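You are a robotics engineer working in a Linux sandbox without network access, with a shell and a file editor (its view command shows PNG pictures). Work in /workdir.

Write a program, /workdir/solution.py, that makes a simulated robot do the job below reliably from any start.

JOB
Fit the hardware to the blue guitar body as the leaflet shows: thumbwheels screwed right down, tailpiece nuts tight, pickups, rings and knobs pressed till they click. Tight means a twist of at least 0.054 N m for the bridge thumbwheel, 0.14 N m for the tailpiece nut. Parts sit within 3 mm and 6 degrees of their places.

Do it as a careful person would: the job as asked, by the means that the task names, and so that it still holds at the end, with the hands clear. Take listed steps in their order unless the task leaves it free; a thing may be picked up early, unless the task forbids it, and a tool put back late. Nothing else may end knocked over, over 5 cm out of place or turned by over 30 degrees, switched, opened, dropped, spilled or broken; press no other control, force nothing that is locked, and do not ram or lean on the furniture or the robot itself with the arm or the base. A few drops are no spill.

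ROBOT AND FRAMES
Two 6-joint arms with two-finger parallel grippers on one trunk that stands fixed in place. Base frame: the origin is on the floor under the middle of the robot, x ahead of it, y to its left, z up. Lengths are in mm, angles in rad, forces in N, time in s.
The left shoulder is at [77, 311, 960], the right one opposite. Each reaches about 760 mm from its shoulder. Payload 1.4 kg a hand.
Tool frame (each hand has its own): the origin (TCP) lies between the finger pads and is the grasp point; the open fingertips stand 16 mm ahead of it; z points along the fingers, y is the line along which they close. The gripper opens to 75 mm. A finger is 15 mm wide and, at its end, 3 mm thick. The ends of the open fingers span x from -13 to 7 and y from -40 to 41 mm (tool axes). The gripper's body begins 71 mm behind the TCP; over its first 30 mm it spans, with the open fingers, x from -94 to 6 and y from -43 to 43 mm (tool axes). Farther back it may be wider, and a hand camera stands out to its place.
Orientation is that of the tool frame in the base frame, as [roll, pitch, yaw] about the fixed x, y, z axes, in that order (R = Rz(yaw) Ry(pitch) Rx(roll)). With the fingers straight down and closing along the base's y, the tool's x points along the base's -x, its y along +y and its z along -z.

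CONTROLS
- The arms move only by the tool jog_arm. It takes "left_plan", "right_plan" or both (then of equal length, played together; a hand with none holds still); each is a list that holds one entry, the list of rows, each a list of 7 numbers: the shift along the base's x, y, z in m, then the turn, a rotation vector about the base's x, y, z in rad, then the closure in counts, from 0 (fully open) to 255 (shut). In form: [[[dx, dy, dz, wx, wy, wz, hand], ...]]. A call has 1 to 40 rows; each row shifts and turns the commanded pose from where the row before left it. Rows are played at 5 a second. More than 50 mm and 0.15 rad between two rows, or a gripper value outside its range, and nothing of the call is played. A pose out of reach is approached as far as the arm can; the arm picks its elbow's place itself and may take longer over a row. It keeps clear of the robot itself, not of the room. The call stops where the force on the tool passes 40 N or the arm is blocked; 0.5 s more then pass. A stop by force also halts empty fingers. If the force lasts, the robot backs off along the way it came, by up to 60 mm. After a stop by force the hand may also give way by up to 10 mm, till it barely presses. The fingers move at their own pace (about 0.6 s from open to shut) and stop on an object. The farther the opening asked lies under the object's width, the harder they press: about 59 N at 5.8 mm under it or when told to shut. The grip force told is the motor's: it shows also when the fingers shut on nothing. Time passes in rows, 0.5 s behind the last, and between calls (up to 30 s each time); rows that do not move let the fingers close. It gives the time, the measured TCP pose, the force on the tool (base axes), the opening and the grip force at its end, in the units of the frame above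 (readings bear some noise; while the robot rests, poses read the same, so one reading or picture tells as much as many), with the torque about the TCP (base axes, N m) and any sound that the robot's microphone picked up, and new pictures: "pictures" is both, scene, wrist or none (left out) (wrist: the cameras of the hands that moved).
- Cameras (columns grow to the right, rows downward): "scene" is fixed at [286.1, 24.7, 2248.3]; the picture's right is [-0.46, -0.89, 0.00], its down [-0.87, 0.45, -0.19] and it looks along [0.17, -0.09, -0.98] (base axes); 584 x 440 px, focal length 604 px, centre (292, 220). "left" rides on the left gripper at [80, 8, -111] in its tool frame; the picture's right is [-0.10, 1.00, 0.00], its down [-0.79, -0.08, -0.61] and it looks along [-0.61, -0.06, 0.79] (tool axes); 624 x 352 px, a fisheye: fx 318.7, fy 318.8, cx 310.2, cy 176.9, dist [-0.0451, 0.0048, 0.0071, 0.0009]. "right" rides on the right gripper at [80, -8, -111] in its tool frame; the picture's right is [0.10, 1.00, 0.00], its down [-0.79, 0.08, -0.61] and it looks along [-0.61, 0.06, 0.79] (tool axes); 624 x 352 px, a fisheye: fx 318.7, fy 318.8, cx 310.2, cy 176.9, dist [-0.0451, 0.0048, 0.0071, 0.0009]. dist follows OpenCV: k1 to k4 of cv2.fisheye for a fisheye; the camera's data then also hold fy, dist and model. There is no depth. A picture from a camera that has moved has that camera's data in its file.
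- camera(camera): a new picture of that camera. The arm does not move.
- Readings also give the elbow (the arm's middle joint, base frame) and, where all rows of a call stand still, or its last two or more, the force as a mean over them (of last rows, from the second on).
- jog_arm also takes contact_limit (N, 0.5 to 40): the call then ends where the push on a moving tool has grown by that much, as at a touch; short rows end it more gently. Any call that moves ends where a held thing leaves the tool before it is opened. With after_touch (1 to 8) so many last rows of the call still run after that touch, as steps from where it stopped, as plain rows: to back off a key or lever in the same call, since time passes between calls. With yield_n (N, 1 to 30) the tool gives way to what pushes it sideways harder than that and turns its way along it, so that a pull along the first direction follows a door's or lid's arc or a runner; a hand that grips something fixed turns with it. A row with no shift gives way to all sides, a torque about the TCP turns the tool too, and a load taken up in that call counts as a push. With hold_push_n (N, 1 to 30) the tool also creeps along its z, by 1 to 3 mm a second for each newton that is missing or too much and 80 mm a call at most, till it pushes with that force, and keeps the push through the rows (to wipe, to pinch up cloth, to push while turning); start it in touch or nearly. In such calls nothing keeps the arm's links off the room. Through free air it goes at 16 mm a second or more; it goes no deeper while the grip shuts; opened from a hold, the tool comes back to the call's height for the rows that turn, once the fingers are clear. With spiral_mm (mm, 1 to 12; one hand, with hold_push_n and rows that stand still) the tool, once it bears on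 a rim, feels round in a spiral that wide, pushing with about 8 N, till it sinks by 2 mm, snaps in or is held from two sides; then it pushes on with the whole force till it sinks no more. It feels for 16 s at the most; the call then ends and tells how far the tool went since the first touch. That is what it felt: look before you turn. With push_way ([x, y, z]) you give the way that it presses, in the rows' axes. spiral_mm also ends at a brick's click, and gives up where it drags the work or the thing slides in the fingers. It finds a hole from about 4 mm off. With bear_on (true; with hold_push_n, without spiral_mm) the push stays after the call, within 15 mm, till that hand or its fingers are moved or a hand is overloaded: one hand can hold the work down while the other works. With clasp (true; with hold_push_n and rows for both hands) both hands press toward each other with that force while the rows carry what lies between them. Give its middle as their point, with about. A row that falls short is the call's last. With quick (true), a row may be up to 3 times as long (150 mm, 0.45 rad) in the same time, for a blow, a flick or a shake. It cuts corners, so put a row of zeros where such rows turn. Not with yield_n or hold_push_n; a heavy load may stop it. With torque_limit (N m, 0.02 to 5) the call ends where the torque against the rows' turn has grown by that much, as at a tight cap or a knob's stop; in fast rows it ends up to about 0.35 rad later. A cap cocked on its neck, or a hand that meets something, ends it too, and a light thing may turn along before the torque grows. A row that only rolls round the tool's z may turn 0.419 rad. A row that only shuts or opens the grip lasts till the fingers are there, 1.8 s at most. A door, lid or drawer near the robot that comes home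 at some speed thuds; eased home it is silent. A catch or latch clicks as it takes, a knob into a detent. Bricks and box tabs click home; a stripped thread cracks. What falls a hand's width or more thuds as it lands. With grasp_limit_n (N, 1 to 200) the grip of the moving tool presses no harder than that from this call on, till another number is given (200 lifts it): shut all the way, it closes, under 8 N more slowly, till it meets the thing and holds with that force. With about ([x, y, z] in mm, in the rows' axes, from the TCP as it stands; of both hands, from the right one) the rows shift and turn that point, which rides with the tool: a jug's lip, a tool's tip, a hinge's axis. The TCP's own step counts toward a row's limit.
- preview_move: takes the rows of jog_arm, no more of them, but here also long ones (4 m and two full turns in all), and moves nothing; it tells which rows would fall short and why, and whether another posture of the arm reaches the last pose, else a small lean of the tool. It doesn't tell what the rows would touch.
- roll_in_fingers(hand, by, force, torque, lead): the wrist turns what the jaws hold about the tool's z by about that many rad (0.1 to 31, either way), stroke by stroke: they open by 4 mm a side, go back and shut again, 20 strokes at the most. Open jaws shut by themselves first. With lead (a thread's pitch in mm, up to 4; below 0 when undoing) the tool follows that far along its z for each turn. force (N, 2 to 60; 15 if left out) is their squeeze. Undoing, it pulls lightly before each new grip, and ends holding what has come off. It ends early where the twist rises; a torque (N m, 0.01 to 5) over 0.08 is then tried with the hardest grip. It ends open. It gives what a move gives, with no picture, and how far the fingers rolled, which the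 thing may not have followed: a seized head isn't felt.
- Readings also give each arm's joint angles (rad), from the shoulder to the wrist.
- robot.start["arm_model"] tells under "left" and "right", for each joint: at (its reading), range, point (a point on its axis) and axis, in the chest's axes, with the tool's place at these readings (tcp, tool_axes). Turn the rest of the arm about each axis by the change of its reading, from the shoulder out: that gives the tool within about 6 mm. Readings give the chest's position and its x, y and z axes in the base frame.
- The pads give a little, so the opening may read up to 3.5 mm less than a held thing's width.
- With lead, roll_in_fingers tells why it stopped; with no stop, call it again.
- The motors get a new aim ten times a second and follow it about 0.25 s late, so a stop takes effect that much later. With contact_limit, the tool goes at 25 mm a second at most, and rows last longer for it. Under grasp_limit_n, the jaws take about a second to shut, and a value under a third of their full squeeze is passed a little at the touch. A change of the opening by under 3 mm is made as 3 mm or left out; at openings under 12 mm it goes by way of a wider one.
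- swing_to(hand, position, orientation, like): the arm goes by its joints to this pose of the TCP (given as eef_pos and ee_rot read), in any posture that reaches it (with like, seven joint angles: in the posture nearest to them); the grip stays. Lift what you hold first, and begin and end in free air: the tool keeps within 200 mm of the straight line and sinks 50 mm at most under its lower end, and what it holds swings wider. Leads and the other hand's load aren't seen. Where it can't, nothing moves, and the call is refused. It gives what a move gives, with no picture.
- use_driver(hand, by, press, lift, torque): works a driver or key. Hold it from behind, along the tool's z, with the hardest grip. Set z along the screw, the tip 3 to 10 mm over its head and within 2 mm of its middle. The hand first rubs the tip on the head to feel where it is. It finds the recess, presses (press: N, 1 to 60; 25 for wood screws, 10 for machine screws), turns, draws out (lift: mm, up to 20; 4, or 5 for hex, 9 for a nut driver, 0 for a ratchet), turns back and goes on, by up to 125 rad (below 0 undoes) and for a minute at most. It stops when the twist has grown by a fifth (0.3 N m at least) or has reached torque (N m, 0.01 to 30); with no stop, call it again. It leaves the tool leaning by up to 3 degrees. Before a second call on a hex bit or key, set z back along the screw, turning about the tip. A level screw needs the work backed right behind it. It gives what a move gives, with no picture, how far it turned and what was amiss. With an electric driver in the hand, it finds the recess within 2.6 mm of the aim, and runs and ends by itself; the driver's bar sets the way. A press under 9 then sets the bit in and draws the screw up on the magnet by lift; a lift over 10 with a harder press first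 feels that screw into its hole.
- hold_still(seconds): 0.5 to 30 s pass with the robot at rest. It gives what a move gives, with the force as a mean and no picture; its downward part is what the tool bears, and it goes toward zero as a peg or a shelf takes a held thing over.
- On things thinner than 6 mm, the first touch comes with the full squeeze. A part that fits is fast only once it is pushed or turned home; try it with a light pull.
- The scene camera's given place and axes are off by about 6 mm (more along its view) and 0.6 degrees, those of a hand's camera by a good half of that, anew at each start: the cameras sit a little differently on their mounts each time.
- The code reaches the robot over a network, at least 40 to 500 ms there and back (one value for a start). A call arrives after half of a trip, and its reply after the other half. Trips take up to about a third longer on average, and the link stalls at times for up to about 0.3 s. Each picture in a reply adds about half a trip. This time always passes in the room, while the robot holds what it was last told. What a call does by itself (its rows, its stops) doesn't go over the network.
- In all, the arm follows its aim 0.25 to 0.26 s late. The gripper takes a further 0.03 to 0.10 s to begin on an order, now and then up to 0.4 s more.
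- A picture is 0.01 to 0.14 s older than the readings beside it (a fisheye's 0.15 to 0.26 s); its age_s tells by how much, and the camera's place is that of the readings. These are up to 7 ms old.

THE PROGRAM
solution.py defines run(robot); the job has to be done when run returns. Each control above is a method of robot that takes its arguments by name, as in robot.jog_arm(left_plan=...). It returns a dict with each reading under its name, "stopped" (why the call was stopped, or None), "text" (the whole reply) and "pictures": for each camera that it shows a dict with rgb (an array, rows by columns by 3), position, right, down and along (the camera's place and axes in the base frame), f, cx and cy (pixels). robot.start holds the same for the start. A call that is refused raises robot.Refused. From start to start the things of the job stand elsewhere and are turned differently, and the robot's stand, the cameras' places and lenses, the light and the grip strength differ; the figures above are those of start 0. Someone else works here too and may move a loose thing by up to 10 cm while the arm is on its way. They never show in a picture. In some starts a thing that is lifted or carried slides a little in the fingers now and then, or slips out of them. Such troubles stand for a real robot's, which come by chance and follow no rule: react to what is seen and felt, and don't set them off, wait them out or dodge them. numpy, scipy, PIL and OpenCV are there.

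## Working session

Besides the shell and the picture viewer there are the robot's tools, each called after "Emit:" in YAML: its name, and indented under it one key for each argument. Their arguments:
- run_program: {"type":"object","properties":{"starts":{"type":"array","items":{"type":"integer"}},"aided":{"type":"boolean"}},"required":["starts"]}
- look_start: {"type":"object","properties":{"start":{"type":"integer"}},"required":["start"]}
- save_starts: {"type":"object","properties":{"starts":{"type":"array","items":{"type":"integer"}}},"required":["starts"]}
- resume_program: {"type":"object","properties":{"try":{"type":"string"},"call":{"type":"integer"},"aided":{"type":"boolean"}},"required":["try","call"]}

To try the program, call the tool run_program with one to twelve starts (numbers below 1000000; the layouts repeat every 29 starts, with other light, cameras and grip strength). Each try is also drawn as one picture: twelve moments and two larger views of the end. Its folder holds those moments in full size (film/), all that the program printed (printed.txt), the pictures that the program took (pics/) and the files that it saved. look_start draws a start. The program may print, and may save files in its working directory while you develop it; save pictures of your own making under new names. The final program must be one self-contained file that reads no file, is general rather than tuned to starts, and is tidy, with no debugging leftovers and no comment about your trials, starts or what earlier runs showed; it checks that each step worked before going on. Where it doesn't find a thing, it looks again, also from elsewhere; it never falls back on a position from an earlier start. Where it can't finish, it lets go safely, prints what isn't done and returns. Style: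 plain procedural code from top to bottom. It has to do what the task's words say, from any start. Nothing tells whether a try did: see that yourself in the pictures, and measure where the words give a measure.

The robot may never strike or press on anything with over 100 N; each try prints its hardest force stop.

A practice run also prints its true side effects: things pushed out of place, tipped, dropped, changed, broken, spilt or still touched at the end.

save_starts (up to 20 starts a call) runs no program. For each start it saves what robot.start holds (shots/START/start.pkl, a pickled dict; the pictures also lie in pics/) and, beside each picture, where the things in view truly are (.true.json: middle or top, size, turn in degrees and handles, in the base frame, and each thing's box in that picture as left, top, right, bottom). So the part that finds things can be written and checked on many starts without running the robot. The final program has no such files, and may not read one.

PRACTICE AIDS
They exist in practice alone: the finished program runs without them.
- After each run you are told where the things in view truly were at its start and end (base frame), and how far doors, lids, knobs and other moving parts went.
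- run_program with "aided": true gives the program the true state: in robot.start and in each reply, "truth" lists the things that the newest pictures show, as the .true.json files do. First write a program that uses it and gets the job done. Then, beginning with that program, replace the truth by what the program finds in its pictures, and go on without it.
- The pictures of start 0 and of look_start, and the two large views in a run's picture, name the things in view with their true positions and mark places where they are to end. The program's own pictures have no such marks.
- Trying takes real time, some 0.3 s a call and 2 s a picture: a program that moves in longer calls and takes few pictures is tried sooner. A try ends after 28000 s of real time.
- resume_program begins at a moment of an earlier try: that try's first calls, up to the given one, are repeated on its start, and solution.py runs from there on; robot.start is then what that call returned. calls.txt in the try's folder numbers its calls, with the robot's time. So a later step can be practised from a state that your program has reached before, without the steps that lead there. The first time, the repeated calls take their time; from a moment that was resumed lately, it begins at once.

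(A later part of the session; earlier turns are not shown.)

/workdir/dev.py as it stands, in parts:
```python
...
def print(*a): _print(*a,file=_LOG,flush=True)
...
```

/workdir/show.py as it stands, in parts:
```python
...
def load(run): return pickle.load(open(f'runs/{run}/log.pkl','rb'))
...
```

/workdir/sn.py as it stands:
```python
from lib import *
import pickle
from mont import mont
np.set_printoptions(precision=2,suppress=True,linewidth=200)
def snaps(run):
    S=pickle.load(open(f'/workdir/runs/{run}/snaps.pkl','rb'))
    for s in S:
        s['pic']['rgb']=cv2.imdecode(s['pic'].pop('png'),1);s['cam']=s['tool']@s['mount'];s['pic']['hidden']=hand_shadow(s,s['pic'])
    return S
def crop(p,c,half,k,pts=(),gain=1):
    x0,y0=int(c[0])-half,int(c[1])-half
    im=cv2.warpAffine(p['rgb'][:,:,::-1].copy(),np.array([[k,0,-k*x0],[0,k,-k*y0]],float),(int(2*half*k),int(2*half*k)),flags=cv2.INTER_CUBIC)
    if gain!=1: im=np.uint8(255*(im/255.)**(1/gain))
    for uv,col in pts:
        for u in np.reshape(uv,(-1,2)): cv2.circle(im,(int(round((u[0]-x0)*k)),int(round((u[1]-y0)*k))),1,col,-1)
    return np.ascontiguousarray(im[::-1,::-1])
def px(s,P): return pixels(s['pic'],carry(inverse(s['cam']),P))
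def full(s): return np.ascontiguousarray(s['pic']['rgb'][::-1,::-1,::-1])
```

```bash
cd /workdir; ls v | head -50; ls pics | head; ls runs/002_start1/pics runs/004_start0/pics | head -40; cat vf.py idx.py
```

```text
a.png
b.png
cal1.txt
m1.png
m2.png
ortho0.png
runs/002_start1/pics:
000_left.json
000_left.png
000_right.json
000_right.png
000_scene.json
000_scene.png

runs/004_start0/pics:
000_left.json
000_left.png
000_right.json
000_right.png
000_scene.json
000_scene.png
001_left.json
001_left.png
002_left.json
002_left.png
004_left.json
004_left.png
005_left.json
005_left.png
006_left.json
006_left.png
007_left.json
007_left.png
009_right.json
009_right.png
010_right.json
010_right.png
011_right.json
011_right.png
013_right.json
013_right.png
013_scene.json
013_scene.png
from sn import *
import sys
def overlay(s,k=1):
    p=s['part'];B=s['body'];im=cv2.resize(np.ascontiguousarray(s['pic']['rgb'][:,:,::-1]),None,fx=k,fy=k,interpolation=cv2.INTER_CUBIC)
    rows=body_edges(dict(covered=[]),(inverse(B)@s['cam'])[:3,3]);pts=[(px(s,carry(B,rows[:,:3])),(0,255,255))]
    if p is not None:
        T=s['tool']@p['pose'] if s['held'] else p['pose']
        pts.append((px(s,carry(T,part_edges(p,(inverse(T)@s['cam'])[:3,3])[:,:3])),(0,0,255)))
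    for uv,col in pts:
        for u in uv:
            if np.abs(u).max()<2000: cv2.circle(im,(int(round((u[0]+.5)*k-.5)),int(round((u[1]+.5)*k-.5))),0,col,-1) if k<1.5 else cv2.circle(im,(int(round((u[0]+.5)*k-.5)),int(round((u[1]+.5)*k-.5))),1,col,-1)
    return np.ascontiguousarray(im[::-1,::-1])
if __name__=='__main__':
    ims=[];lab=[]
    k=float(sys.argv[1]);cols=int(sys.argv[2])
    for a in sys.argv[3:]:
        r,ix=a.split(':',1);S=snaps(r)
        for i in eval('np.r_['+ix+']'): ims.append(overlay(S[i],k));lab.append('%s %d %s %.0f'%(r[4:],i,S[i]['tag'],S[i]['time']))
    mont(ims,'v/a.png',cols,1,lab)
import pickle,sys
S=pickle.load(open(f'/workdir/runs/{sys.argv[1]}/snaps.pkl','rb'))
a,b=float(sys.argv[2]),float(sys.argv[3])
print(' '.join('%d:%s@%.0f%s'%(i,s['tag'].replace(' ',''),s['time'],'H' if s['held'] else '') for i,s in enumerate(S) if a<=s['time']<=b))
```

View /workdir/runs/028_start1/film.png

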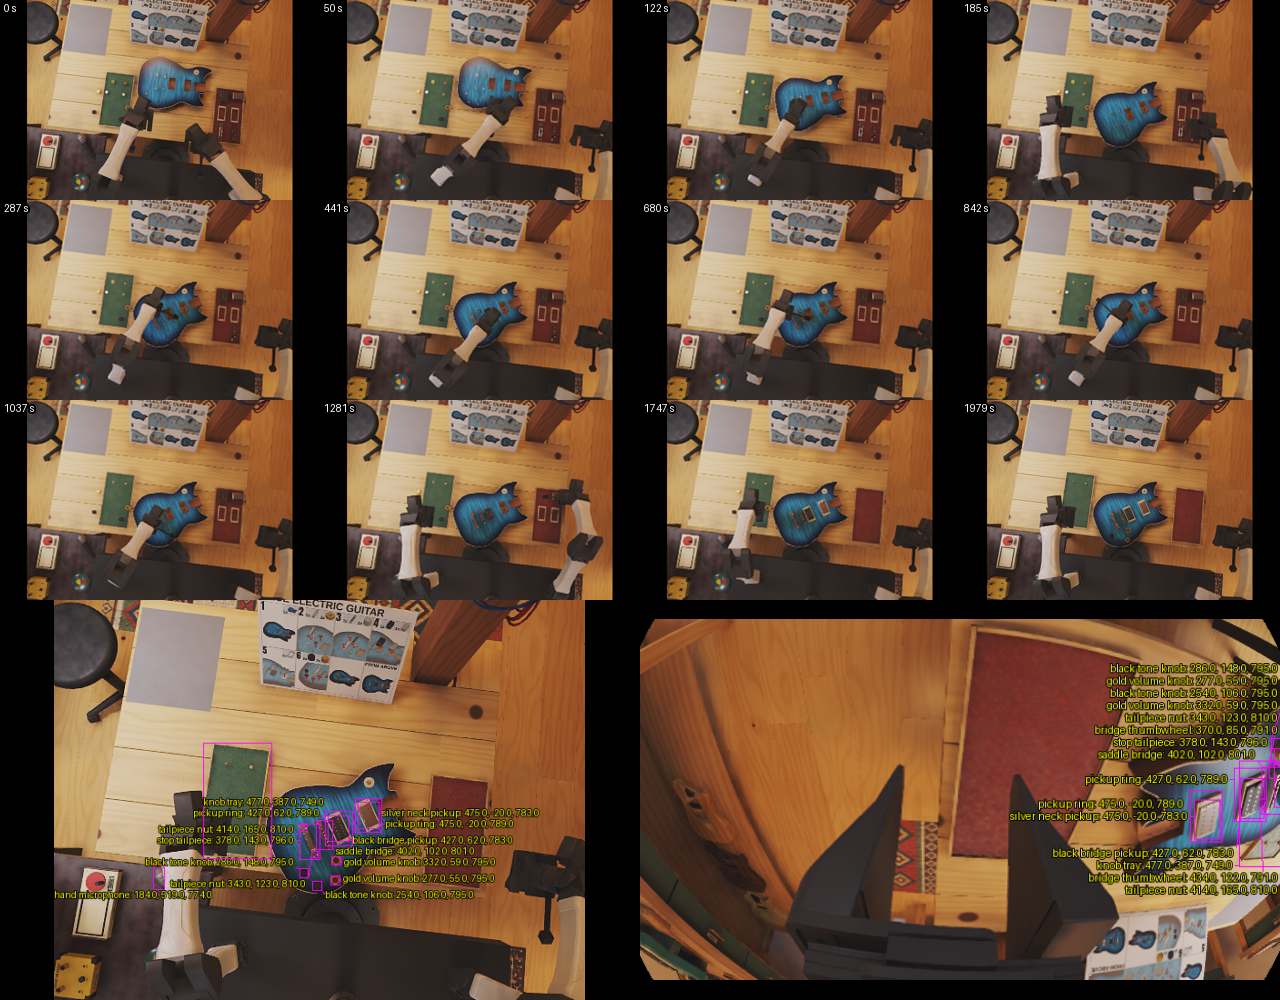

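```bash
cd /workdir; ls runs/005_start1/pics runs/006_start1/pics| grep png | tr '\n' ' '; python3 - <<'E'
import cv2,glob,numpy as np
fs=sorted(glob.glob('runs/004_start0/pics/*.png'))
ims=[cv2.putText(cv2.resize(cv2.imread(f),(312,176)),f[-14:],(3,15),0,.5,(0,255,255),1) for f in fs]
while len(ims)%4: ims.append(ims[0]*0)
cv2.imwrite('v/a.png',np.vstack([np.hstack(ims[i:i+4]) for i in range(0,len(ims),4)]))
E
```

```text
000_left.png 000_right.png 000_scene.png 002_left.png 004_left.png 005_left.png 006_left.png 008_left.png 009_left.png 010_left.png 011_left.png 013_left.png 014_left.png 018_right.png 019_right.png 021_right.png 022_right.png 023_right.png 025_right.png 000_left.png 000_right.png 000_scene.png 001_left.png 002_left.png 003_left.png 005_left.png 006_left.png 007_left.png 009_left.png 010_left.png 011_left.png 013_left.png 014_left.png 015_left.png 017_left.png 018_left.png 019_left.png 021_left.png 022_left.png 023_left.png 025_left.png 026_left.png 027_left.png 029_left.png 030_left.png 032_left.png 033_left.png 035_right.png 036_right.png 037_right.png 039_right.png 040_right.png 041_right.png 042_right.png 044_right.png 045_right.png 046_right.png 048_right.png 049_right.png 050_right.png 052_right.png 053_right.png 054_right.png 056_right.png 057_right.png 059_right.png 
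```

View /workdir/v/a.png

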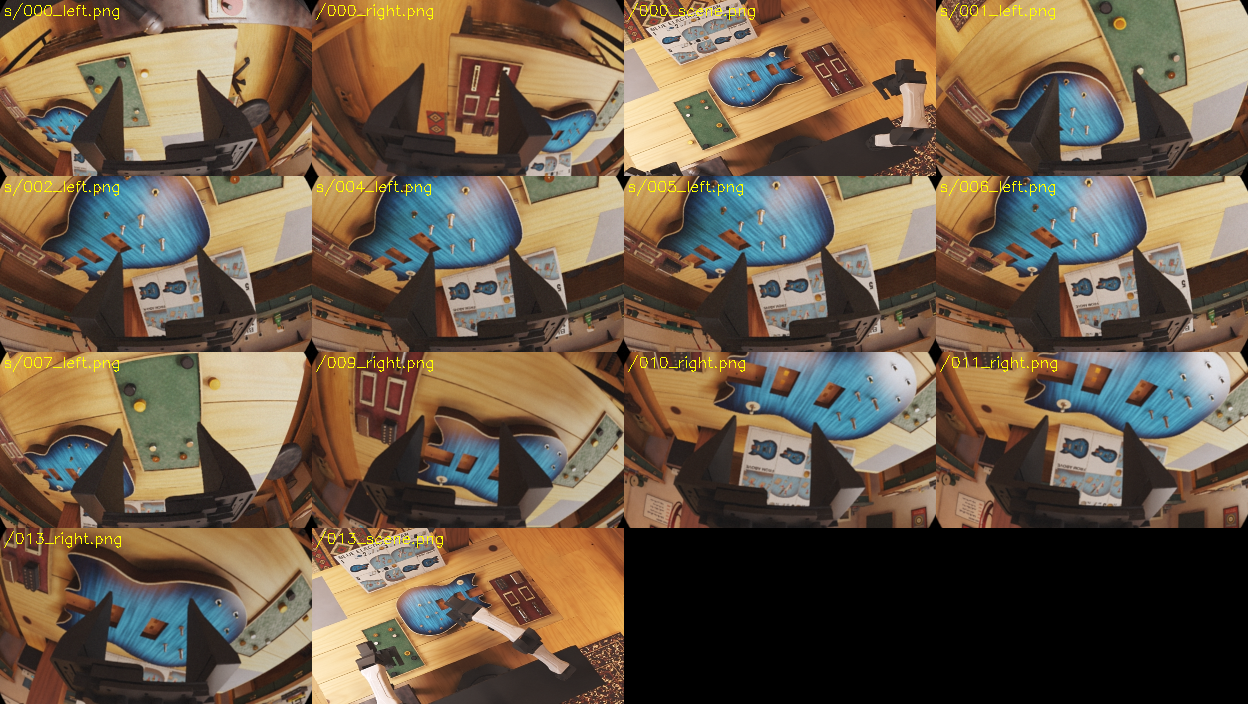

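```bash
cd /workdir; python3 - <<'E'
import cv2,glob,numpy as np
fs=sorted(glob.glob('runs/005_start1/pics/*.png'))[3:]
ims=[cv2.putText(np.ascontiguousarray(cv2.resize(cv2.imread(f),(312,176))[::-1,::-1]),f[-14:],(3,15),0,.5,(0,255,255),1) for f in fs]
while len(ims)%4: ims.append(ims[0]*0)
cv2.imwrite('v/a.png',np.vstack([np.hstack(ims[i:i+4]) for i in range(0,len(ims),4)]))
E
```

```text
(no output)
```

View /workdir/v/a.png

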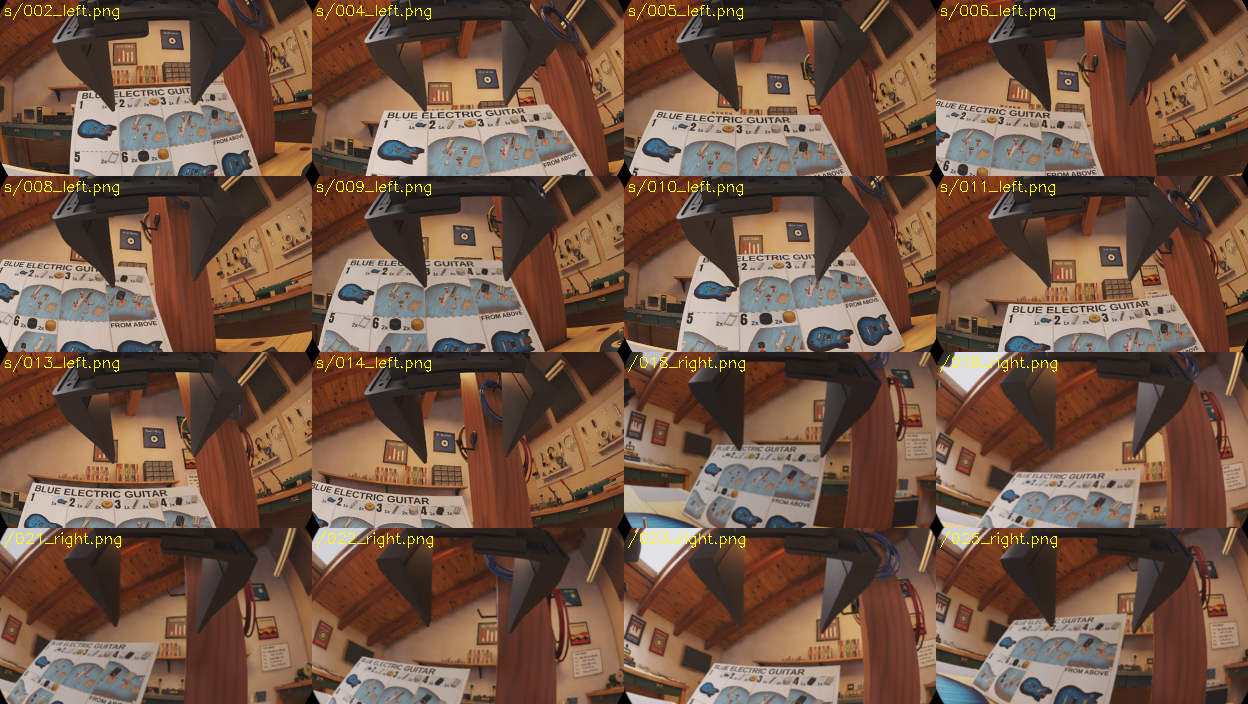

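```bash
cd /workdir; python3 - <<'E'
import cv2,glob,numpy as np
a=cv2.imread('runs/005_start1/pics/009_left.png')[::-1,::-1][160:352,0:440]
b=cv2.imread('runs/005_start1/pics/010_left.png')[::-1,::-1][160:352,110:550]
cv2.imwrite('v/a.png',cv2.resize(np.vstack([a,b]),None,fx=2.8,fy=2.8,interpolation=cv2.INTER_CUBIC))
E
```

```text
(no output)
```

View /workdir/v/a.png

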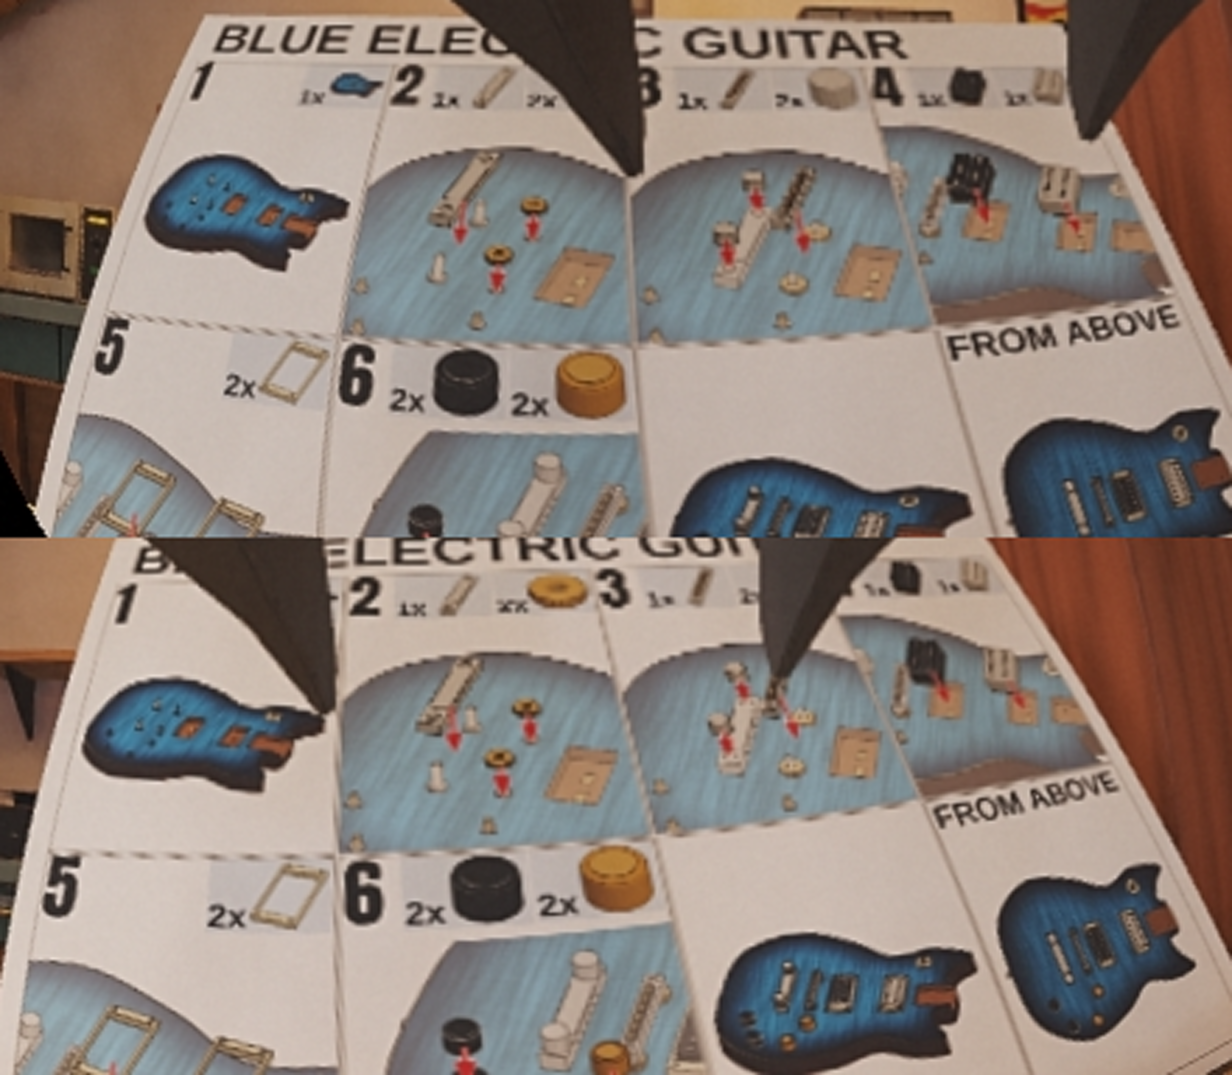

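```bash
cd /workdir; python3 idx.py 028_start1 1230 1590
```

```text
71:over@1236 72:part0.55@1254 73:part0.51@1266 74:part0.53@1279 75:part0.00@1291H 76:part0.00@1301H 77:part0.00@1304H 78:part0.00@1318H 79:part0.00@1321H 80:part0.00@1333H 81:part0.00@1338H 82:part0.49@1350H 83:part0.42@1355H 84:over@1375 85:over@1384 86:over@1392 87:part0.00@1410 88:over@1421 89:over@1429 90:over@1436 91:over@1444 92:over@1450 93:part0.76@1469 94:part0.69@1480 95:part0.58@1494 96:part0.46@1505H 97:part0.45@1514H 98:part0.00@1517H 99:part0.00@1531H 100:part0.00@1534H 101:part0.00@1543H 102:part0.46@1548H 103:part0.44@1562H 104:seated0.81@1584
```

```bash
cd /workdir; python3 vf.py 1 2 028_start1:72,74,75,77,78,82,95,96,98,103
```

```text
(no output)
```

View /workdir/v/a.png

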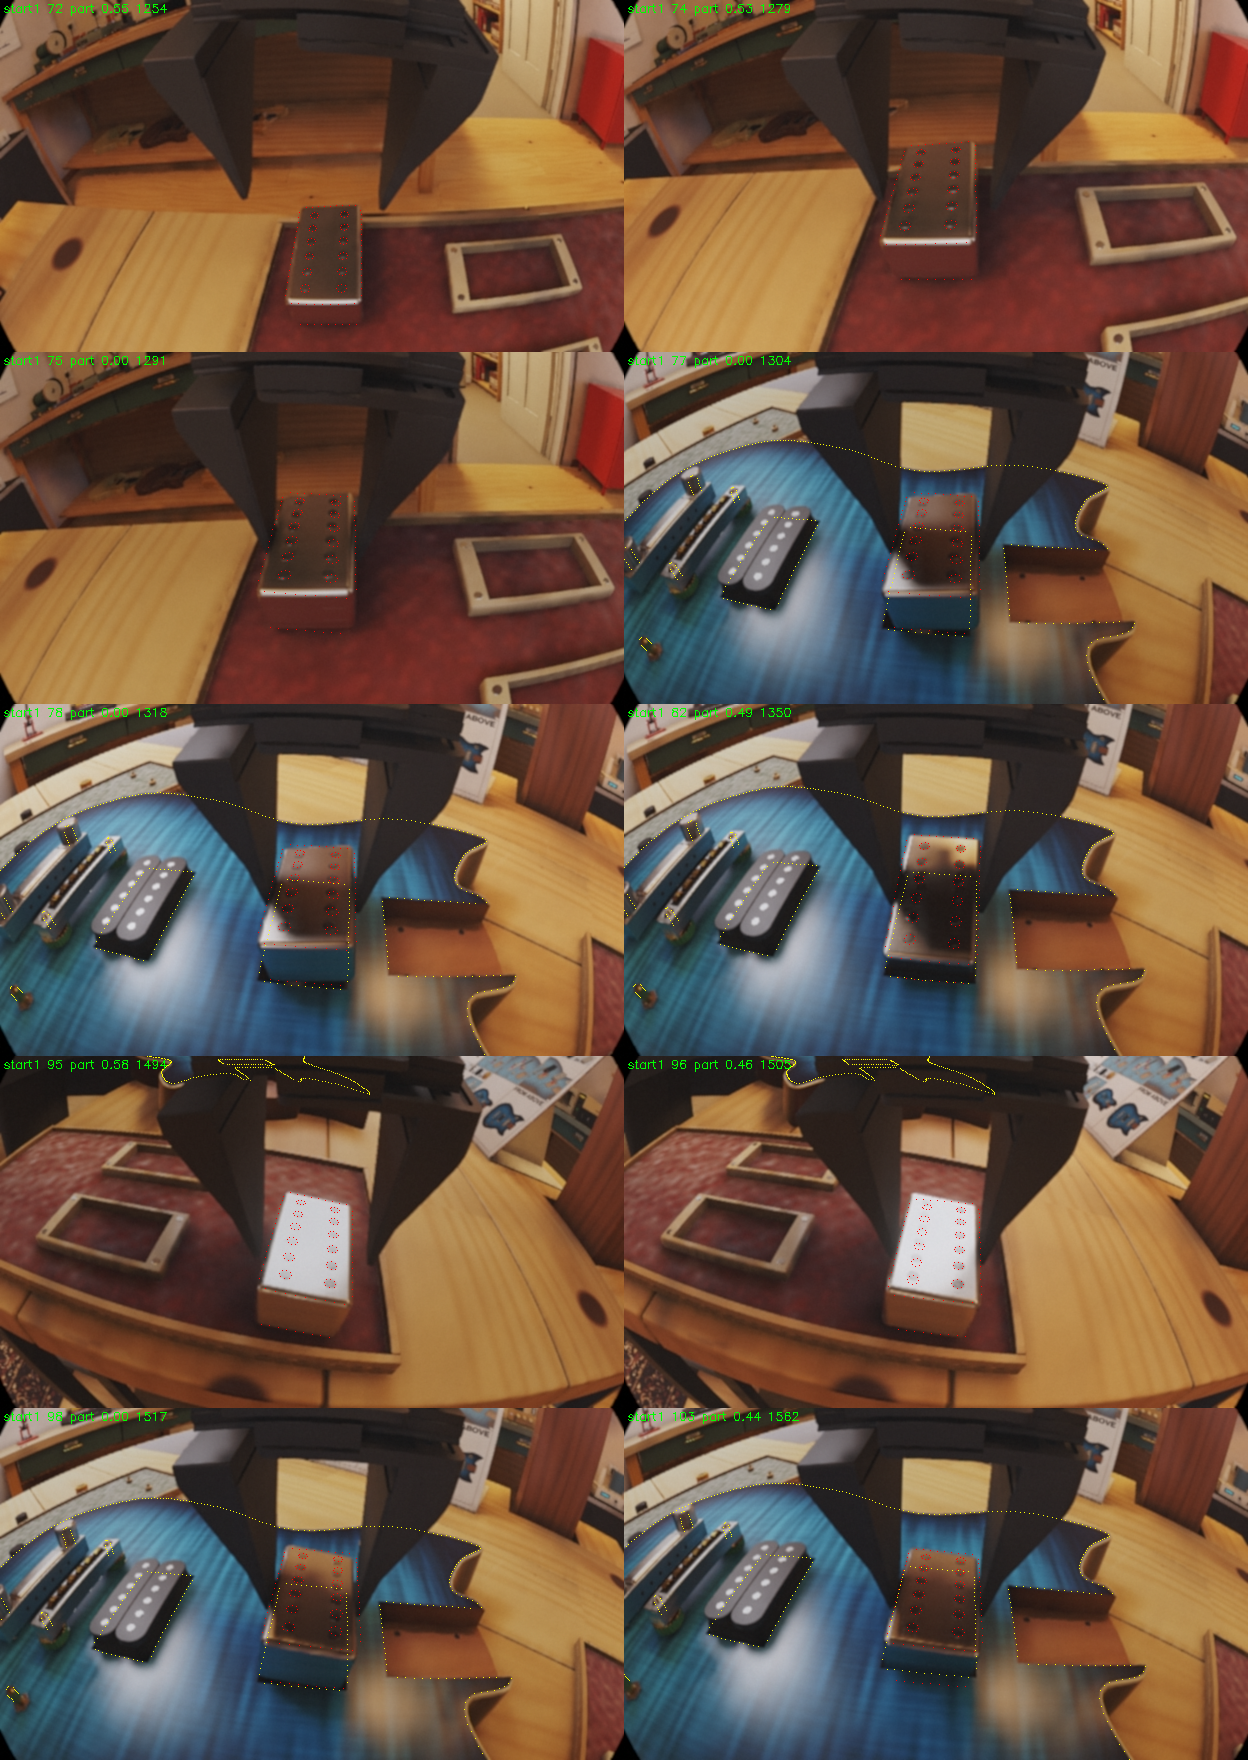

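```bash
cd /workdir; for r in runs/02[2378]_*; do awk -v r=$r '/^FETCH/{l=$0; gsub(/[][]/," ",l); n=split(l,a," "); k=(a[3]~/^[a-z]/)?4:3; roll=a[k+2]; f=(roll>1||roll<-1); if(f) print r, $0} f&&/^(grip|peck|ON|PUT|TAKE)/{print "    ",$0}' $r/log.txt; done | sed 's/  */ /g' | cut -c1-190 | head -80
```

```text
runs/022_start12 FETCH tailpiece [ 380.16 -236.04 746. ] [[-1. 24. 0.]] 150.5
 grip 18.4 [ 2.12 0.45 18.51]
 peck 0.65 [ 0.37 -0.81 14.28 -0.21 0.43 -0.31] [ 0.62 0.09 20.09 -0.23 -157.14 -0.03] [([380.0, 146.0, 805.0], -59.0, 1, [797.0, 813.0])]
 ON 0
runs/022_start12 FETCH thumbwheel [581.25 428.93 753. ] [[ 0. 20. 0.]
 grip 19.8 [ 1.22 1.25 12.96]
 peck 0.76 [-0.47 0.19 12.26 -0.08 0.13 -0.01] [ 0.86 0.12 13.19 -0.01 -160.73 -0.07] [([436.0, 126.0, 801.0], -114.0, 1, [797.0, 804.0])]
 ON 0
runs/022_start15 FETCH black pickup [ 590.37 -270.08 746. ] [[-2. 20. 0.]] 133.0
 grip 37.5 [ 6.06 -0.92 33.59]
 peck 0.75 [ -0.06 -0.32 -12.07 0.16 0.59 0.02] [ 7.57 0.04 33.15 0.18 -160.25 0.03] [([430.0, 13.0, 786.0], -60.0, 1, [772.0, 801.0])]
 ON 0
runs/022_start15 FETCH silver pickup [ 587.35 -373.08 746. ] [[ 1. 20. -0.]] 201.6
 grip 37.5 [ 5.22 -0.55 31.11]
 peck 0.59 [ 0.22 -0.29 -13.63 0.08 0.95 -0.11] [ 4.81 -0.06 31.26 0.32 -160.46 -0.04] [([477.0, -69.0, 785.0], -60.0, 1, [770.0, 800.0])]
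 ON 0
runs/022_start15 FETCH ring [ 482.34 -374.05 746. ] [[ 1. 10. -0.]] 256.3
 grip 45.0 [ 0.36 -0.32 17.32]
 peck 0.77 [ 0.05 -0.47 2.09 -0.01 -0.08 -0.14] [ 0.38 0.08 17. 0.17 -170.39 -0.05] [([430.0, 13.0, 790.0], -60.0, 0, [786.0, 794.0])]
 ON 0
runs/022_start15 FETCH ring [ 481.37 -294.05 746. ] [[ 1. 8. -0.]] 306.9
 grip 45.0 [-0.58 -0.41 16.93]
 peck 0.74 [ 0.11 -0.29 1.61 0.07 -0.25 -0.13] [ -0.92 0.07 16.97 0.23 -172.38 -0.01] [([477.0, -69.0, 790.0], -60.0, 0, [786.0, 794.0])]
 ON 0
runs/022_start15 FETCH black knob [335.57 440.99 740. ] [[90. 0. -0.]
 grip 23.6 [-1.41 -0.39 21.91]
 peck 0.85 [-0.96 -0.24 7.12 -0.25 0.08 0.04] [ -1.24 0.02 21.85 -0. -178.69 -0.03] [([290.0, 102.0, 800.0], -178.0, 1, [792.0, 808.0])]
 ON 0
runs/022_start15 FETCH gold knob [424.56 371.97 746. ] [[ 0. 0. 0.]
 grip 23.6 [ 0.18 0.79 24.01]
 peck 0.91 [-0.9 0.46 6.79 0.09 -0.04 0.1 ] [ 0.54 0. 23.26 -0. -178.28 0. ] [([336.0, 12.0, 799.0], 132.0, 2, [791.0, 808.0])]
 ON 0
runs/022_start16 FETCH black pickup [ 601.67 -307.68 746. ] [[-1. 18. 0.]] 136.7
 grip 37.6 [ 5.75 -1.07 31.32]
 peck 0.77 [ 0.16 -0.85 -6.72 -0.08 -0.11 -0.03] [ 4.95 0.01 32.29 0.25 -162.91 -0.03] [([433.0, 11.0, 792.0], -60.0, 0, [778.0, 806.0])]
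 ON 0
runs/022_start16 FETCH silver pickup [ 600.35 -387.68 746. ] [[-1. 18. -0.]] 193.1
 grip 37.6 [ 6.1 -0.75 31.81]
 peck 0.63 [ -0.04 -0.16 -13.61 0.2 0.24 -0.17] [ 6.65 -0.02 31.22 0.18 -161.69 0.04] [([480.0, -71.0, 785.0], -60.0, 0, [771.0, 799.0])]
 ON 0
runs/022_start16 FETCH ring [ 495.35 -386.25 746. ] [[-1. 8. -0.]] 250.6
 grip 45.2 [ 0.26 -0.8 17.02]
 peck 0.8 [-0.27 -0.13 2.17 0.16 0.25 -0.11] [ 0.6 0.05 16.65 0.1 -172.19 0.18] [([432.0, 12.0, 790.0], -60.0, 0, [786.0, 795.0])]
 ON 0
runs/022_start16 FETCH ring [ 496.68 -306.26 746. ] [[-1. 6. 0.]] 311.8
 grip 45.0 [-0.08 0.52 17.45]
 peck 0.81 [-0.67 -0. 4.32 0.16 0.07 -0.15] [ -0.62 -0.01 17.02 -0.22 -174.04 0.02] [([480.0, -71.0, 792.0], -60.0, 0, [788.0, 796.0])]
 ON 0
runs/022_start16 FETCH black knob [373.02 522.25 740. ] [[90. 0. -0.]
 grip 23.8 [-2.18 -0.49 20.35]
 peck 0.93 [-0.37 0.16 6.18 0.07 0. -0.08] [ -2.14 -0.03 20.01 -0. -179.13 -0.1 ] [([292.0, 98.0, 799.0], 24.0, 1, [791.0, 807.0])]
 ON 0
runs/022_start16 FETCH gold knob [442.44 377.97 746. ] [[ 0. 0. 0.]
 grip 23.9 [-0.39 0.45 23.17]
 peck 0.83 [-0.49 0.39 5.18 0.06 0.06 0.09] [ -0.14 -0.08 22.87 0. -178.8 0.03] [([338.0, 9.0, 798.0], -134.0, 1, [790.0, 806.0])]
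 ON 0
runs/022_start23 FETCH tailpiece [ 425.43 -401.15 746. ] [[-2. 6. -0.]] 118.9
 grip 18.4 [-1.11 -0.63 17.57]
 peck 0.8 [-0.66 -0.96 16.9 -0.14 0.22 -0.05] [ -1.63 0.06 17.93 -0.01 -174.4 -0.08] [([438.0, -6.0, 807.0], -60.0, 0, [800.0, 814.0])]
 ON 0
runs/022_start23 FETCH thumbwheel [638.74 276.82 753. ] [[ 0. 26. -0.]
 grip 19.7 [ 2.24 1.7 13.49]
 peck 0.79 [-1.48 -0.07 9.91 -0.17 0.57 0.15] [ 2.36 -0.01 12.59 0.01 -154.05 0.03] [([494.0, -26.0, 798.0], -126.0, 1, [795.0, 801.0])]
 ON 0
runs/022_start23 FETCH nut [585.15 361.08 740. ] [[ 0. 14. 0.]
 grip 17.6 [ 4.93 1.1 24.6 ]
 peck 0.85 [-0.86 -0.44 26.04 -0.09 0.62 0.05] [ 5.04 -0.01 23.92 -0.01 -164.68 -0.08] [([474.0, 17.0, 818.0], 151.0, 0, [810.0, 825.0])]
 ON 0
runs/022_start24 FETCH black pickup [ 646.38 -255.46 746. ] [[-7. 30. 0.]] 121.4
 grip 37.2 [13.55 -0.52 32.64]
 peck 0.77 [ 0.15 -0.32 -13.98 0.16 0.35 -0.1 ] [ 12.77 0.13 32.61 0.21 -149.96 0.05] [([486.0, 64.0, 784.0], 120.0, 1, [770.0, 799.0])]
 ON 0
runs/022_start24 FETCH silver pickup [ 653.05 -324.49 746. ] [[ 0. 32. -0.]] 177.5
 grip 37.2 [13.54 -0.75 31.03]
 peck 0.73 [ -0.88 0.02 -13.47 0.22 0.6 0.01] [ 14.53 0.05 30.07 0.33 -148.5 -0.07] [([534.0, -18.0, 785.0], -60.0, 1, [770.0, 799.0])]
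 ON 0
runs/022_start24 FETCH ring [ 548.05 -322.99 746. ] [[ 0. 24. -0.]] 227.0
 grip 45.1 [ 2.58 -0.34 19.1 ]
 peck 0.75 [-0.24 -0.01 2.24 -0.07 0.28 -0.14] [ 2.27 0.11 19.52 0.18 -156.13 0.01] [([486.0, 64.0, 790.0], -60.0, 0, [786.0, 795.0])]
 ON 0
```

```bash
cd /workdir; for r in runs/02[38]_*; do awk -v r=$r '/^FETCH/{l=$0; gsub(/[][]/," ",l); n=split(l,a," "); k=(a[3]~/^[a-z]/)?4:3; roll=a[k+2]; f=(roll>1||roll<-1); if(f) print r, $0} f&&/^(grip|peck|ON|PUT|TAKE)/{print "    ",$0}' $r/log.txt; done | sed 's/  */ /g' | cut -c1-170 | head -40; python3 - <<'E'
import glob,pickle
for s in range(29):
    try: d=pickle.load(open(f'/workdir/shots/{s}/start.pkl','rb'))
    except Exception as e: continue
    import json
    seen={}
    for f in glob.glob(f'/workdir/shots/{s}/pics/*.true.json'):
        J=json.load(open(f))
        for t in (J if isinstance(J,list) else J.get('things',[])):
            if 'pickup' in t['name'] and 'tray' not in t['name'] or t['name'] in('saddle bridge','stop tailpiece'):
                y=(t['yaw']+90+90)%180-90
                if abs(y)>25: seen[t['name']]=(t['centre'][:2],round(y))
    if seen: print(s,seen)
E
```

```text
runs/023_start1 FETCH silver pickup [-86.4 16. 10. 93.6 16. -10. ]
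 grip 38.4 [ 8.41 -3.85 31.65]
 PUT BACK
runs/023_start1 FETCH silver pickup [-86.85 16. 10. 93.15 16. -10. ]
 grip 38.2 [ 7.57 -5.32 32.83]
 peck 0.56 [ 0.64 -1.68 0.27 0.02 0.26 -0.21] [ 7.99 0.15 35.35 0.08 -161.79 -0.46] [([482.0, -12.0, 798.0], -59.0, 3, [783.0, 813.0])]
 peck 0.54 [-0.43 -1.69 -0.13 -0.06 -0.18 -0.02] [ 7.76 0.1 35.74 0.05 -162. -0.54] [([480.0, -13.0, 798.0], -59.0, 3, [783.0, 813.0])]
 peck 0.51 [-0.27 0.78 -9.98 0.08 0.5 -0.18] [ 7.57 0.06 36.04 0.05 -162.09 -0.65] [([479.0, -11.0, 788.0], -59.0, 3, [773.0, 804.0])]
 ON 2
runs/023_start2 FETCH black pickup [-83.36 14. 5. 96.64 14. -5. ]
 grip 37.5 [ 8.23 -1.63 34. ]
 peck 0.65 [ 1.44 -1.81 0.04 -0.47 0.02 0.01] [ 7.99 -0.01 34.03 -0.54 -165.51 -1.12] [([431.0, 61.0, 798.0], -60.0, 4, [783.0, 814.0])]
 peck 0.65 [ 0.02 0.32 -9.92 -0.09 0.03 0.14] [ 7.95 -0.14 34.12 -0.62 -165.51 -1.57] [([429.0, 62.0, 788.0], -60.0, 3, [773.0, 804.0])]
 ON 1
runs/023_start27 FETCH black pickup [ 82.13 2. -10. -97.87 2. 10. ]
 grip 38.1 [ 0.39 4.68 34.8 ]
 PUT BACK
runs/023_start27 FETCH black pickup [ 81.5 2. -10. -98.5 2. 10. ]
 grip 38.2 [-0.73 5.34 34.09]
 PUT BACK
runs/023_start27 FETCH black pickup [ 82.18 2. -10. -97.82 2. 10. ]
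 grip 38.6 [ 2.18 -5. 32.75]
 PUT BACK
runs/023_start27 FETCH black pickup [ 81.83 2. -10. -98.17 2. 10. ]
 grip 38.9 [ 2.66 -3.22 31.42]
 PUT BACK
runs/023_start27 FETCH black pickup [ 81.9 2. -10. -98.1 2. 10. ]
 grip 38.7 [-1.74 2.54 31.56]
 PUT BACK
runs/023_start27 FETCH black pickup [ 82.1 2. -5. -97.9 2. 5. ]
 grip 37.8 [ 0.19 3.44 33.33]
 peck 0.49 [-0.58 -1.33 -9.7 -0. 0.06 -0.12] [ -0.79 -0.14 33.45 0.63 -179.13 0.78] [([438.0, -37.0, 787.0], -60.0, 4, [771.0, 803.0])]
 ON 0
runs/023_start28 FETCH black pickup [ 99.65 0. -5. -80.35 30. 0. ]
 grip 38.1 [-0.56 1.06 31.53]
 peck 0.6 [-0.36 -1.07 -8.5 0.04 -0.35 -0.32] [ -1.27 -0.25 31.37 -0.27 178.78 -0.93] [([381.0, -136.0, 788.0], -51.0, 4, [773.0, 804.0])]
 ON 0
runs/028_start1 FETCH silver pickup [-86.69 14. 10. 93.31 14. -10. ]
 grip 38.4 [ 6.47 -3.6 32.12]
 peck [-0.66 -1.25 -0.21 -0.3 -0.13 0.1 ] [ 6.47 0. 32.12 -0. -166.18 -0. ] [([477.0, -21.0, 797.0], -60.0, 8, [780.0, 814.0])]
1 {'silver neck pickup': ([586.0, -345.0], -87)}
2 {'black bridge pickup': ([582.0, -259.0], -83)}
22 {'black bridge pickup': ([616.0, -241.0], -39)}
27 {'black bridge pickup': ([588.0, -365.0], 82)}
28 {'black bridge pickup': ([593.0, -411.0], -82)}
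```

```bash
cd /workdir; for r in runs/028_*; do awk -v r=${r#runs/028_} 'BEGIN{printf "%s: ", r} /torque grew/{s=1} /^STROKE/{if(s){printf "%s", $4; s=0}} /^TIGHT/{gsub(/[][,]/,""); printf "(%s) ", $4} /^DONE [1245] /{printf "| "} END{print ""}' $r/log.txt; done
```

```text
start1: 3.00(0.43) 3.04(0.4) | 3.02(0.24) 3.07(0.42) | 6.04(0.4) 6.09(0.2) | 6.04(0.42) 6.09(0.29) | 
start11: 3.33(0.38) 3.38(0.18) | 3.01(0.4) 3.05(0.47) | 6.03(0.37) 6.08(0.35) | 6.02(0.38) 6.07(0.38) | 
start14: 3.00(0.4) 3.05(0.4) | 3.01(0.4) 3.06(0.4) | 6.01(0.56) 6.05(0.39) | 6.02(0.32) 6.07(0.35) | 
start17: 3.01(0.48) 3.06(0.26) | 3.01(0.42) 3.05(0.38) | 6.01(0.24) 6.06(0.29) | 6.02(0.33) 6.06(0.24) | 
start18: 2.99(0.42) 3.04(0.43) | 3.01(0.38) 3.06(0.44) | 6.03(0.45) 6.07(0.36) | 6.04(0.47) 6.08(0.34) | 
start19: 2.99(0.38) 3.05(0.4) | 3.01(0.37) 3.05(0.35) | 6.04(0.38) 6.09(0.34) | 6.03(0.39) 6.08(0.34) | 
start21: 3.00(0.34) 3.05(0.4) | 3.34(0.4) 3.39(0.31) | 6.02(0.37) 6.07(0.35) | 6.03(0.35) 6.08(0.29) | 
start25: 3.01(0.41) 3.06(0.37) | 3.02(0.4) 3.07(0.3) | 6.00(0.19) 6.05(0.22) | 6.04(0.41) 6.09(0.28) | 
start26: 3.01(0.44) 3.06(0.41) | 3.36(0.41) 3.41(0.39) | 6.02(0.26) 6.07(0.27) | 6.02(0.33) 6.07(0.32) | 
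start27: 3.00(0.41) 3.05(0.46) | 3.01(0.34) 3.06(0.42) | 6.03(0.49) 6.07(0.28) | 6.01(0.16) 6.06(0.12) | 
start28: 2.99(0.2) 3.03(0.29) | 2.99(0.35) 3.04(0.09) | 6.01(0.28) 6.06(0.3) | 6.03(0.33) 6.08(0.27) | 
start4: 3.01(0.3) 3.05(0.4) | 3.34(0.27) 3.38(0.11) | 6.01(0.16) 6.06(0.25) | 6.03(0.24) 6.08(0.36) | 
```

```bash
cd /workdir; awk '/^DONE 4 /{f=1} f{print} /^DONE 5 /{exit}' runs/028_start27/log.txt | tail -24 | cut -c1-190; for r in runs/028_*; do grep -h "^TIGHT" $r/log.txt | sed 's/.*\[(\[[^]]*\], \([-0-9.]*\),.*/\1/' | tr '\n' ' '; echo; done
```

```text
   >> 1113.8 stopped in row 16 (left hand): the torque grew by the amount asked; the commanded pose is now the measured one ['stopped in row 16 (left hand): the torque grew by the amount ask
   . 579 1113.8 l [347.89  32.84 823.25] lead [  5.72 -10.68  17.68  -7.21   0.3  -88.73] F [-0.3, 0.4, -0.4] [0.0, 0.14, -0.11] w 17.8 51.1
STROKE 17.8 turned 6.01 [0.0, 0.14, -0.11] [-0.3, 0.4, -0.4] 1113.8
   . 580 1115.4 l [347.19  32.95 822.91] lead [ 0.23 -0.21  0.4  -0.39  0.21 -2.36] F [-5.4, 5.0, 0.5] [0.02, -0.26, 0.16] w 17.6 51.5
TIGHT [0.02, -0.26, 0.16] [([350.0, 32.0, 810.0], -36.0, 0, [803.0, 818.0])]
   . 581 1116.7 l [347.66  32.13 822.61] lead [ 0.1  -0.16  0.3  -0.12  0.07 -1.46] F [1.8, -1.45, -0.11] [-0.04, 0.06, 0.0] w 30.6 0.0
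   . 582 1120.9 l [345.04  31.85 821.79] lead [-0.01 -0.27 -0.14  0.    0.12 -0.43] F [3.1, -2.7, -0.8] [0.03, -0.01, -0.06] w 30.6 0.1
   . 583 1121.7 l [345.45  31.55 822.74] lead [-0.17 -0.41 -0.19 -0.03  0.21 -0.81] F [2.9, -2.5, -1.2] [0.02, 0.0, -0.04] w 30.6 0.1
      settle [-1.32  1.25  1.31]
   . 584 1122.5 l [345.59  31.62 822.94] lead [-0.08 -0.18 -0.27  0.05  0.15 -0.91] F [0.9, -0.6, 0.1] [0.04, 0.04, 0.03] w 30.6 0.0
      settle [-1.19  1.16  1.11]
   . 585 1123.7 l [345.85  31.43 823.16] lead [-0.07 -0.22 -0.17  0.06  0.14 -0.79] F [-1.6, 0.48, -0.2] [0.01, -0.03, 0.02] w 17.8 51.6
   >> 1124.8 stopped in row 2 (left hand): the torque grew by the amount asked; the commanded pose is now the measured one ['stopped in row 2 (left hand): the torque grew by the amount asked
   . 586 1124.8 l [346.25  30.93 823.1 ] lead [-28.11  32.97   2.24  41.49 -88.53  20.47] F [1.6, 0.3, 0.6] [-0.21, -0.23, -0.11] w 17.8 50.6
STROKE 17.8 turned 6.06 [-0.21, -0.23, -0.11] [1.6, 0.3, 0.6] 1124.8
   . 587 1126.2 l [347.03  32.39 822.75] lead [ 0.27  0.37 -0.81  0.61  0.02 -1.55] F [-1.5, -0.1, -0.3] [0.05, 0.02, 0.12] w 17.4 51.1
TIGHT [0.05, 0.02, 0.12] [([350.0, 32.0, 810.0], -39.0, 0, [803.0, 818.0])]
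   . 588 1127.5 l [347.29  32.56 824.2 ] lead [ 0.14  0.44 -0.45  0.15 -0.1  -1.28] F [-2.32, 1.68, -0.44] [-0.02, -0.02, 0.01] w 30.6 0.0
   . 589 1128.5 l [346.91  32.81 823.38] lead [ 0.17  0.06 -0.29  0.28  0.09 -0.45] F [1.5, -1.6, 0.1] [-0.02, 0.02, -0.04] w 30.6 0.1
   . 590 1129.7 l [346.66  33.25 823.  ] lead [ 0.2   0.11 -0.47  0.35  0.07 -0.7 ] F [1.24, -0.73, 0.01] [-0.01, 0.03, 0.0] w 41.4 0.1
   . 591 1130.7 l [344.46  34.69 854.31] lead [ 0.12 -0.06 -0.76  0.39  0.02 -0.35] F [0.4, 1.6, -0.6] [0.0, -0.04, 0.01] w 41.4 0.0
   . 592 1131.8 l [344.62  34.57 854.44] lead [ 0.11 -0.09 -0.73  0.39  0.02 -0.35] F [-0.2, 0.15, -0.69] [0.03, -0.02, -0.05] w 41.4 0.0
SEATED nut None 0.64 [ 0.12 -0.09  0.34  0.02  0.34  0.  ] [([350.0, 32.0, 810.0], -39.0, 0, [803.0, 818.0])]
DONE 5 nut 99 True 1131.8
-116.0 -116.0 -124.0 -124.0 -122.0 -122.0 -160.0 -160.0 
134.0 134.0 -121.0 -121.0 -138.0 -138.0 97.0 97.0 
-126.0 -126.0 -137.0 -137.0 55.0 55.0 149.0 148.0 
-125.0 -125.0 -135.0 -135.0 107.0 107.0 23.0 23.0 
-127.0 -127.0 -137.0 -137.0 58.0 58.0 -143.0 -143.0 
-130.0 -130.0 -137.0 -137.0 -154.0 -154.0 -167.0 -168.0 
-121.0 -122.0 110.0 110.0 -180.0 178.0 95.0 94.0 
-125.0 -125.0 -133.0 -133.0 -126.0 -126.0 -131.0 -131.0 
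-119.0 -119.0 107.0 107.0 -10.0 -11.0 -41.0 -45.0 
-128.0 -128.0 -134.0 -134.0 -133.0 -133.0 -36.0 -39.0 
-133.0 -134.0 -144.0 -137.0 -154.0 -155.0 -168.0 -168.0 
-112.0 -112.0 125.0 125.0 -120.0 -121.0 24.0 22.0 
```

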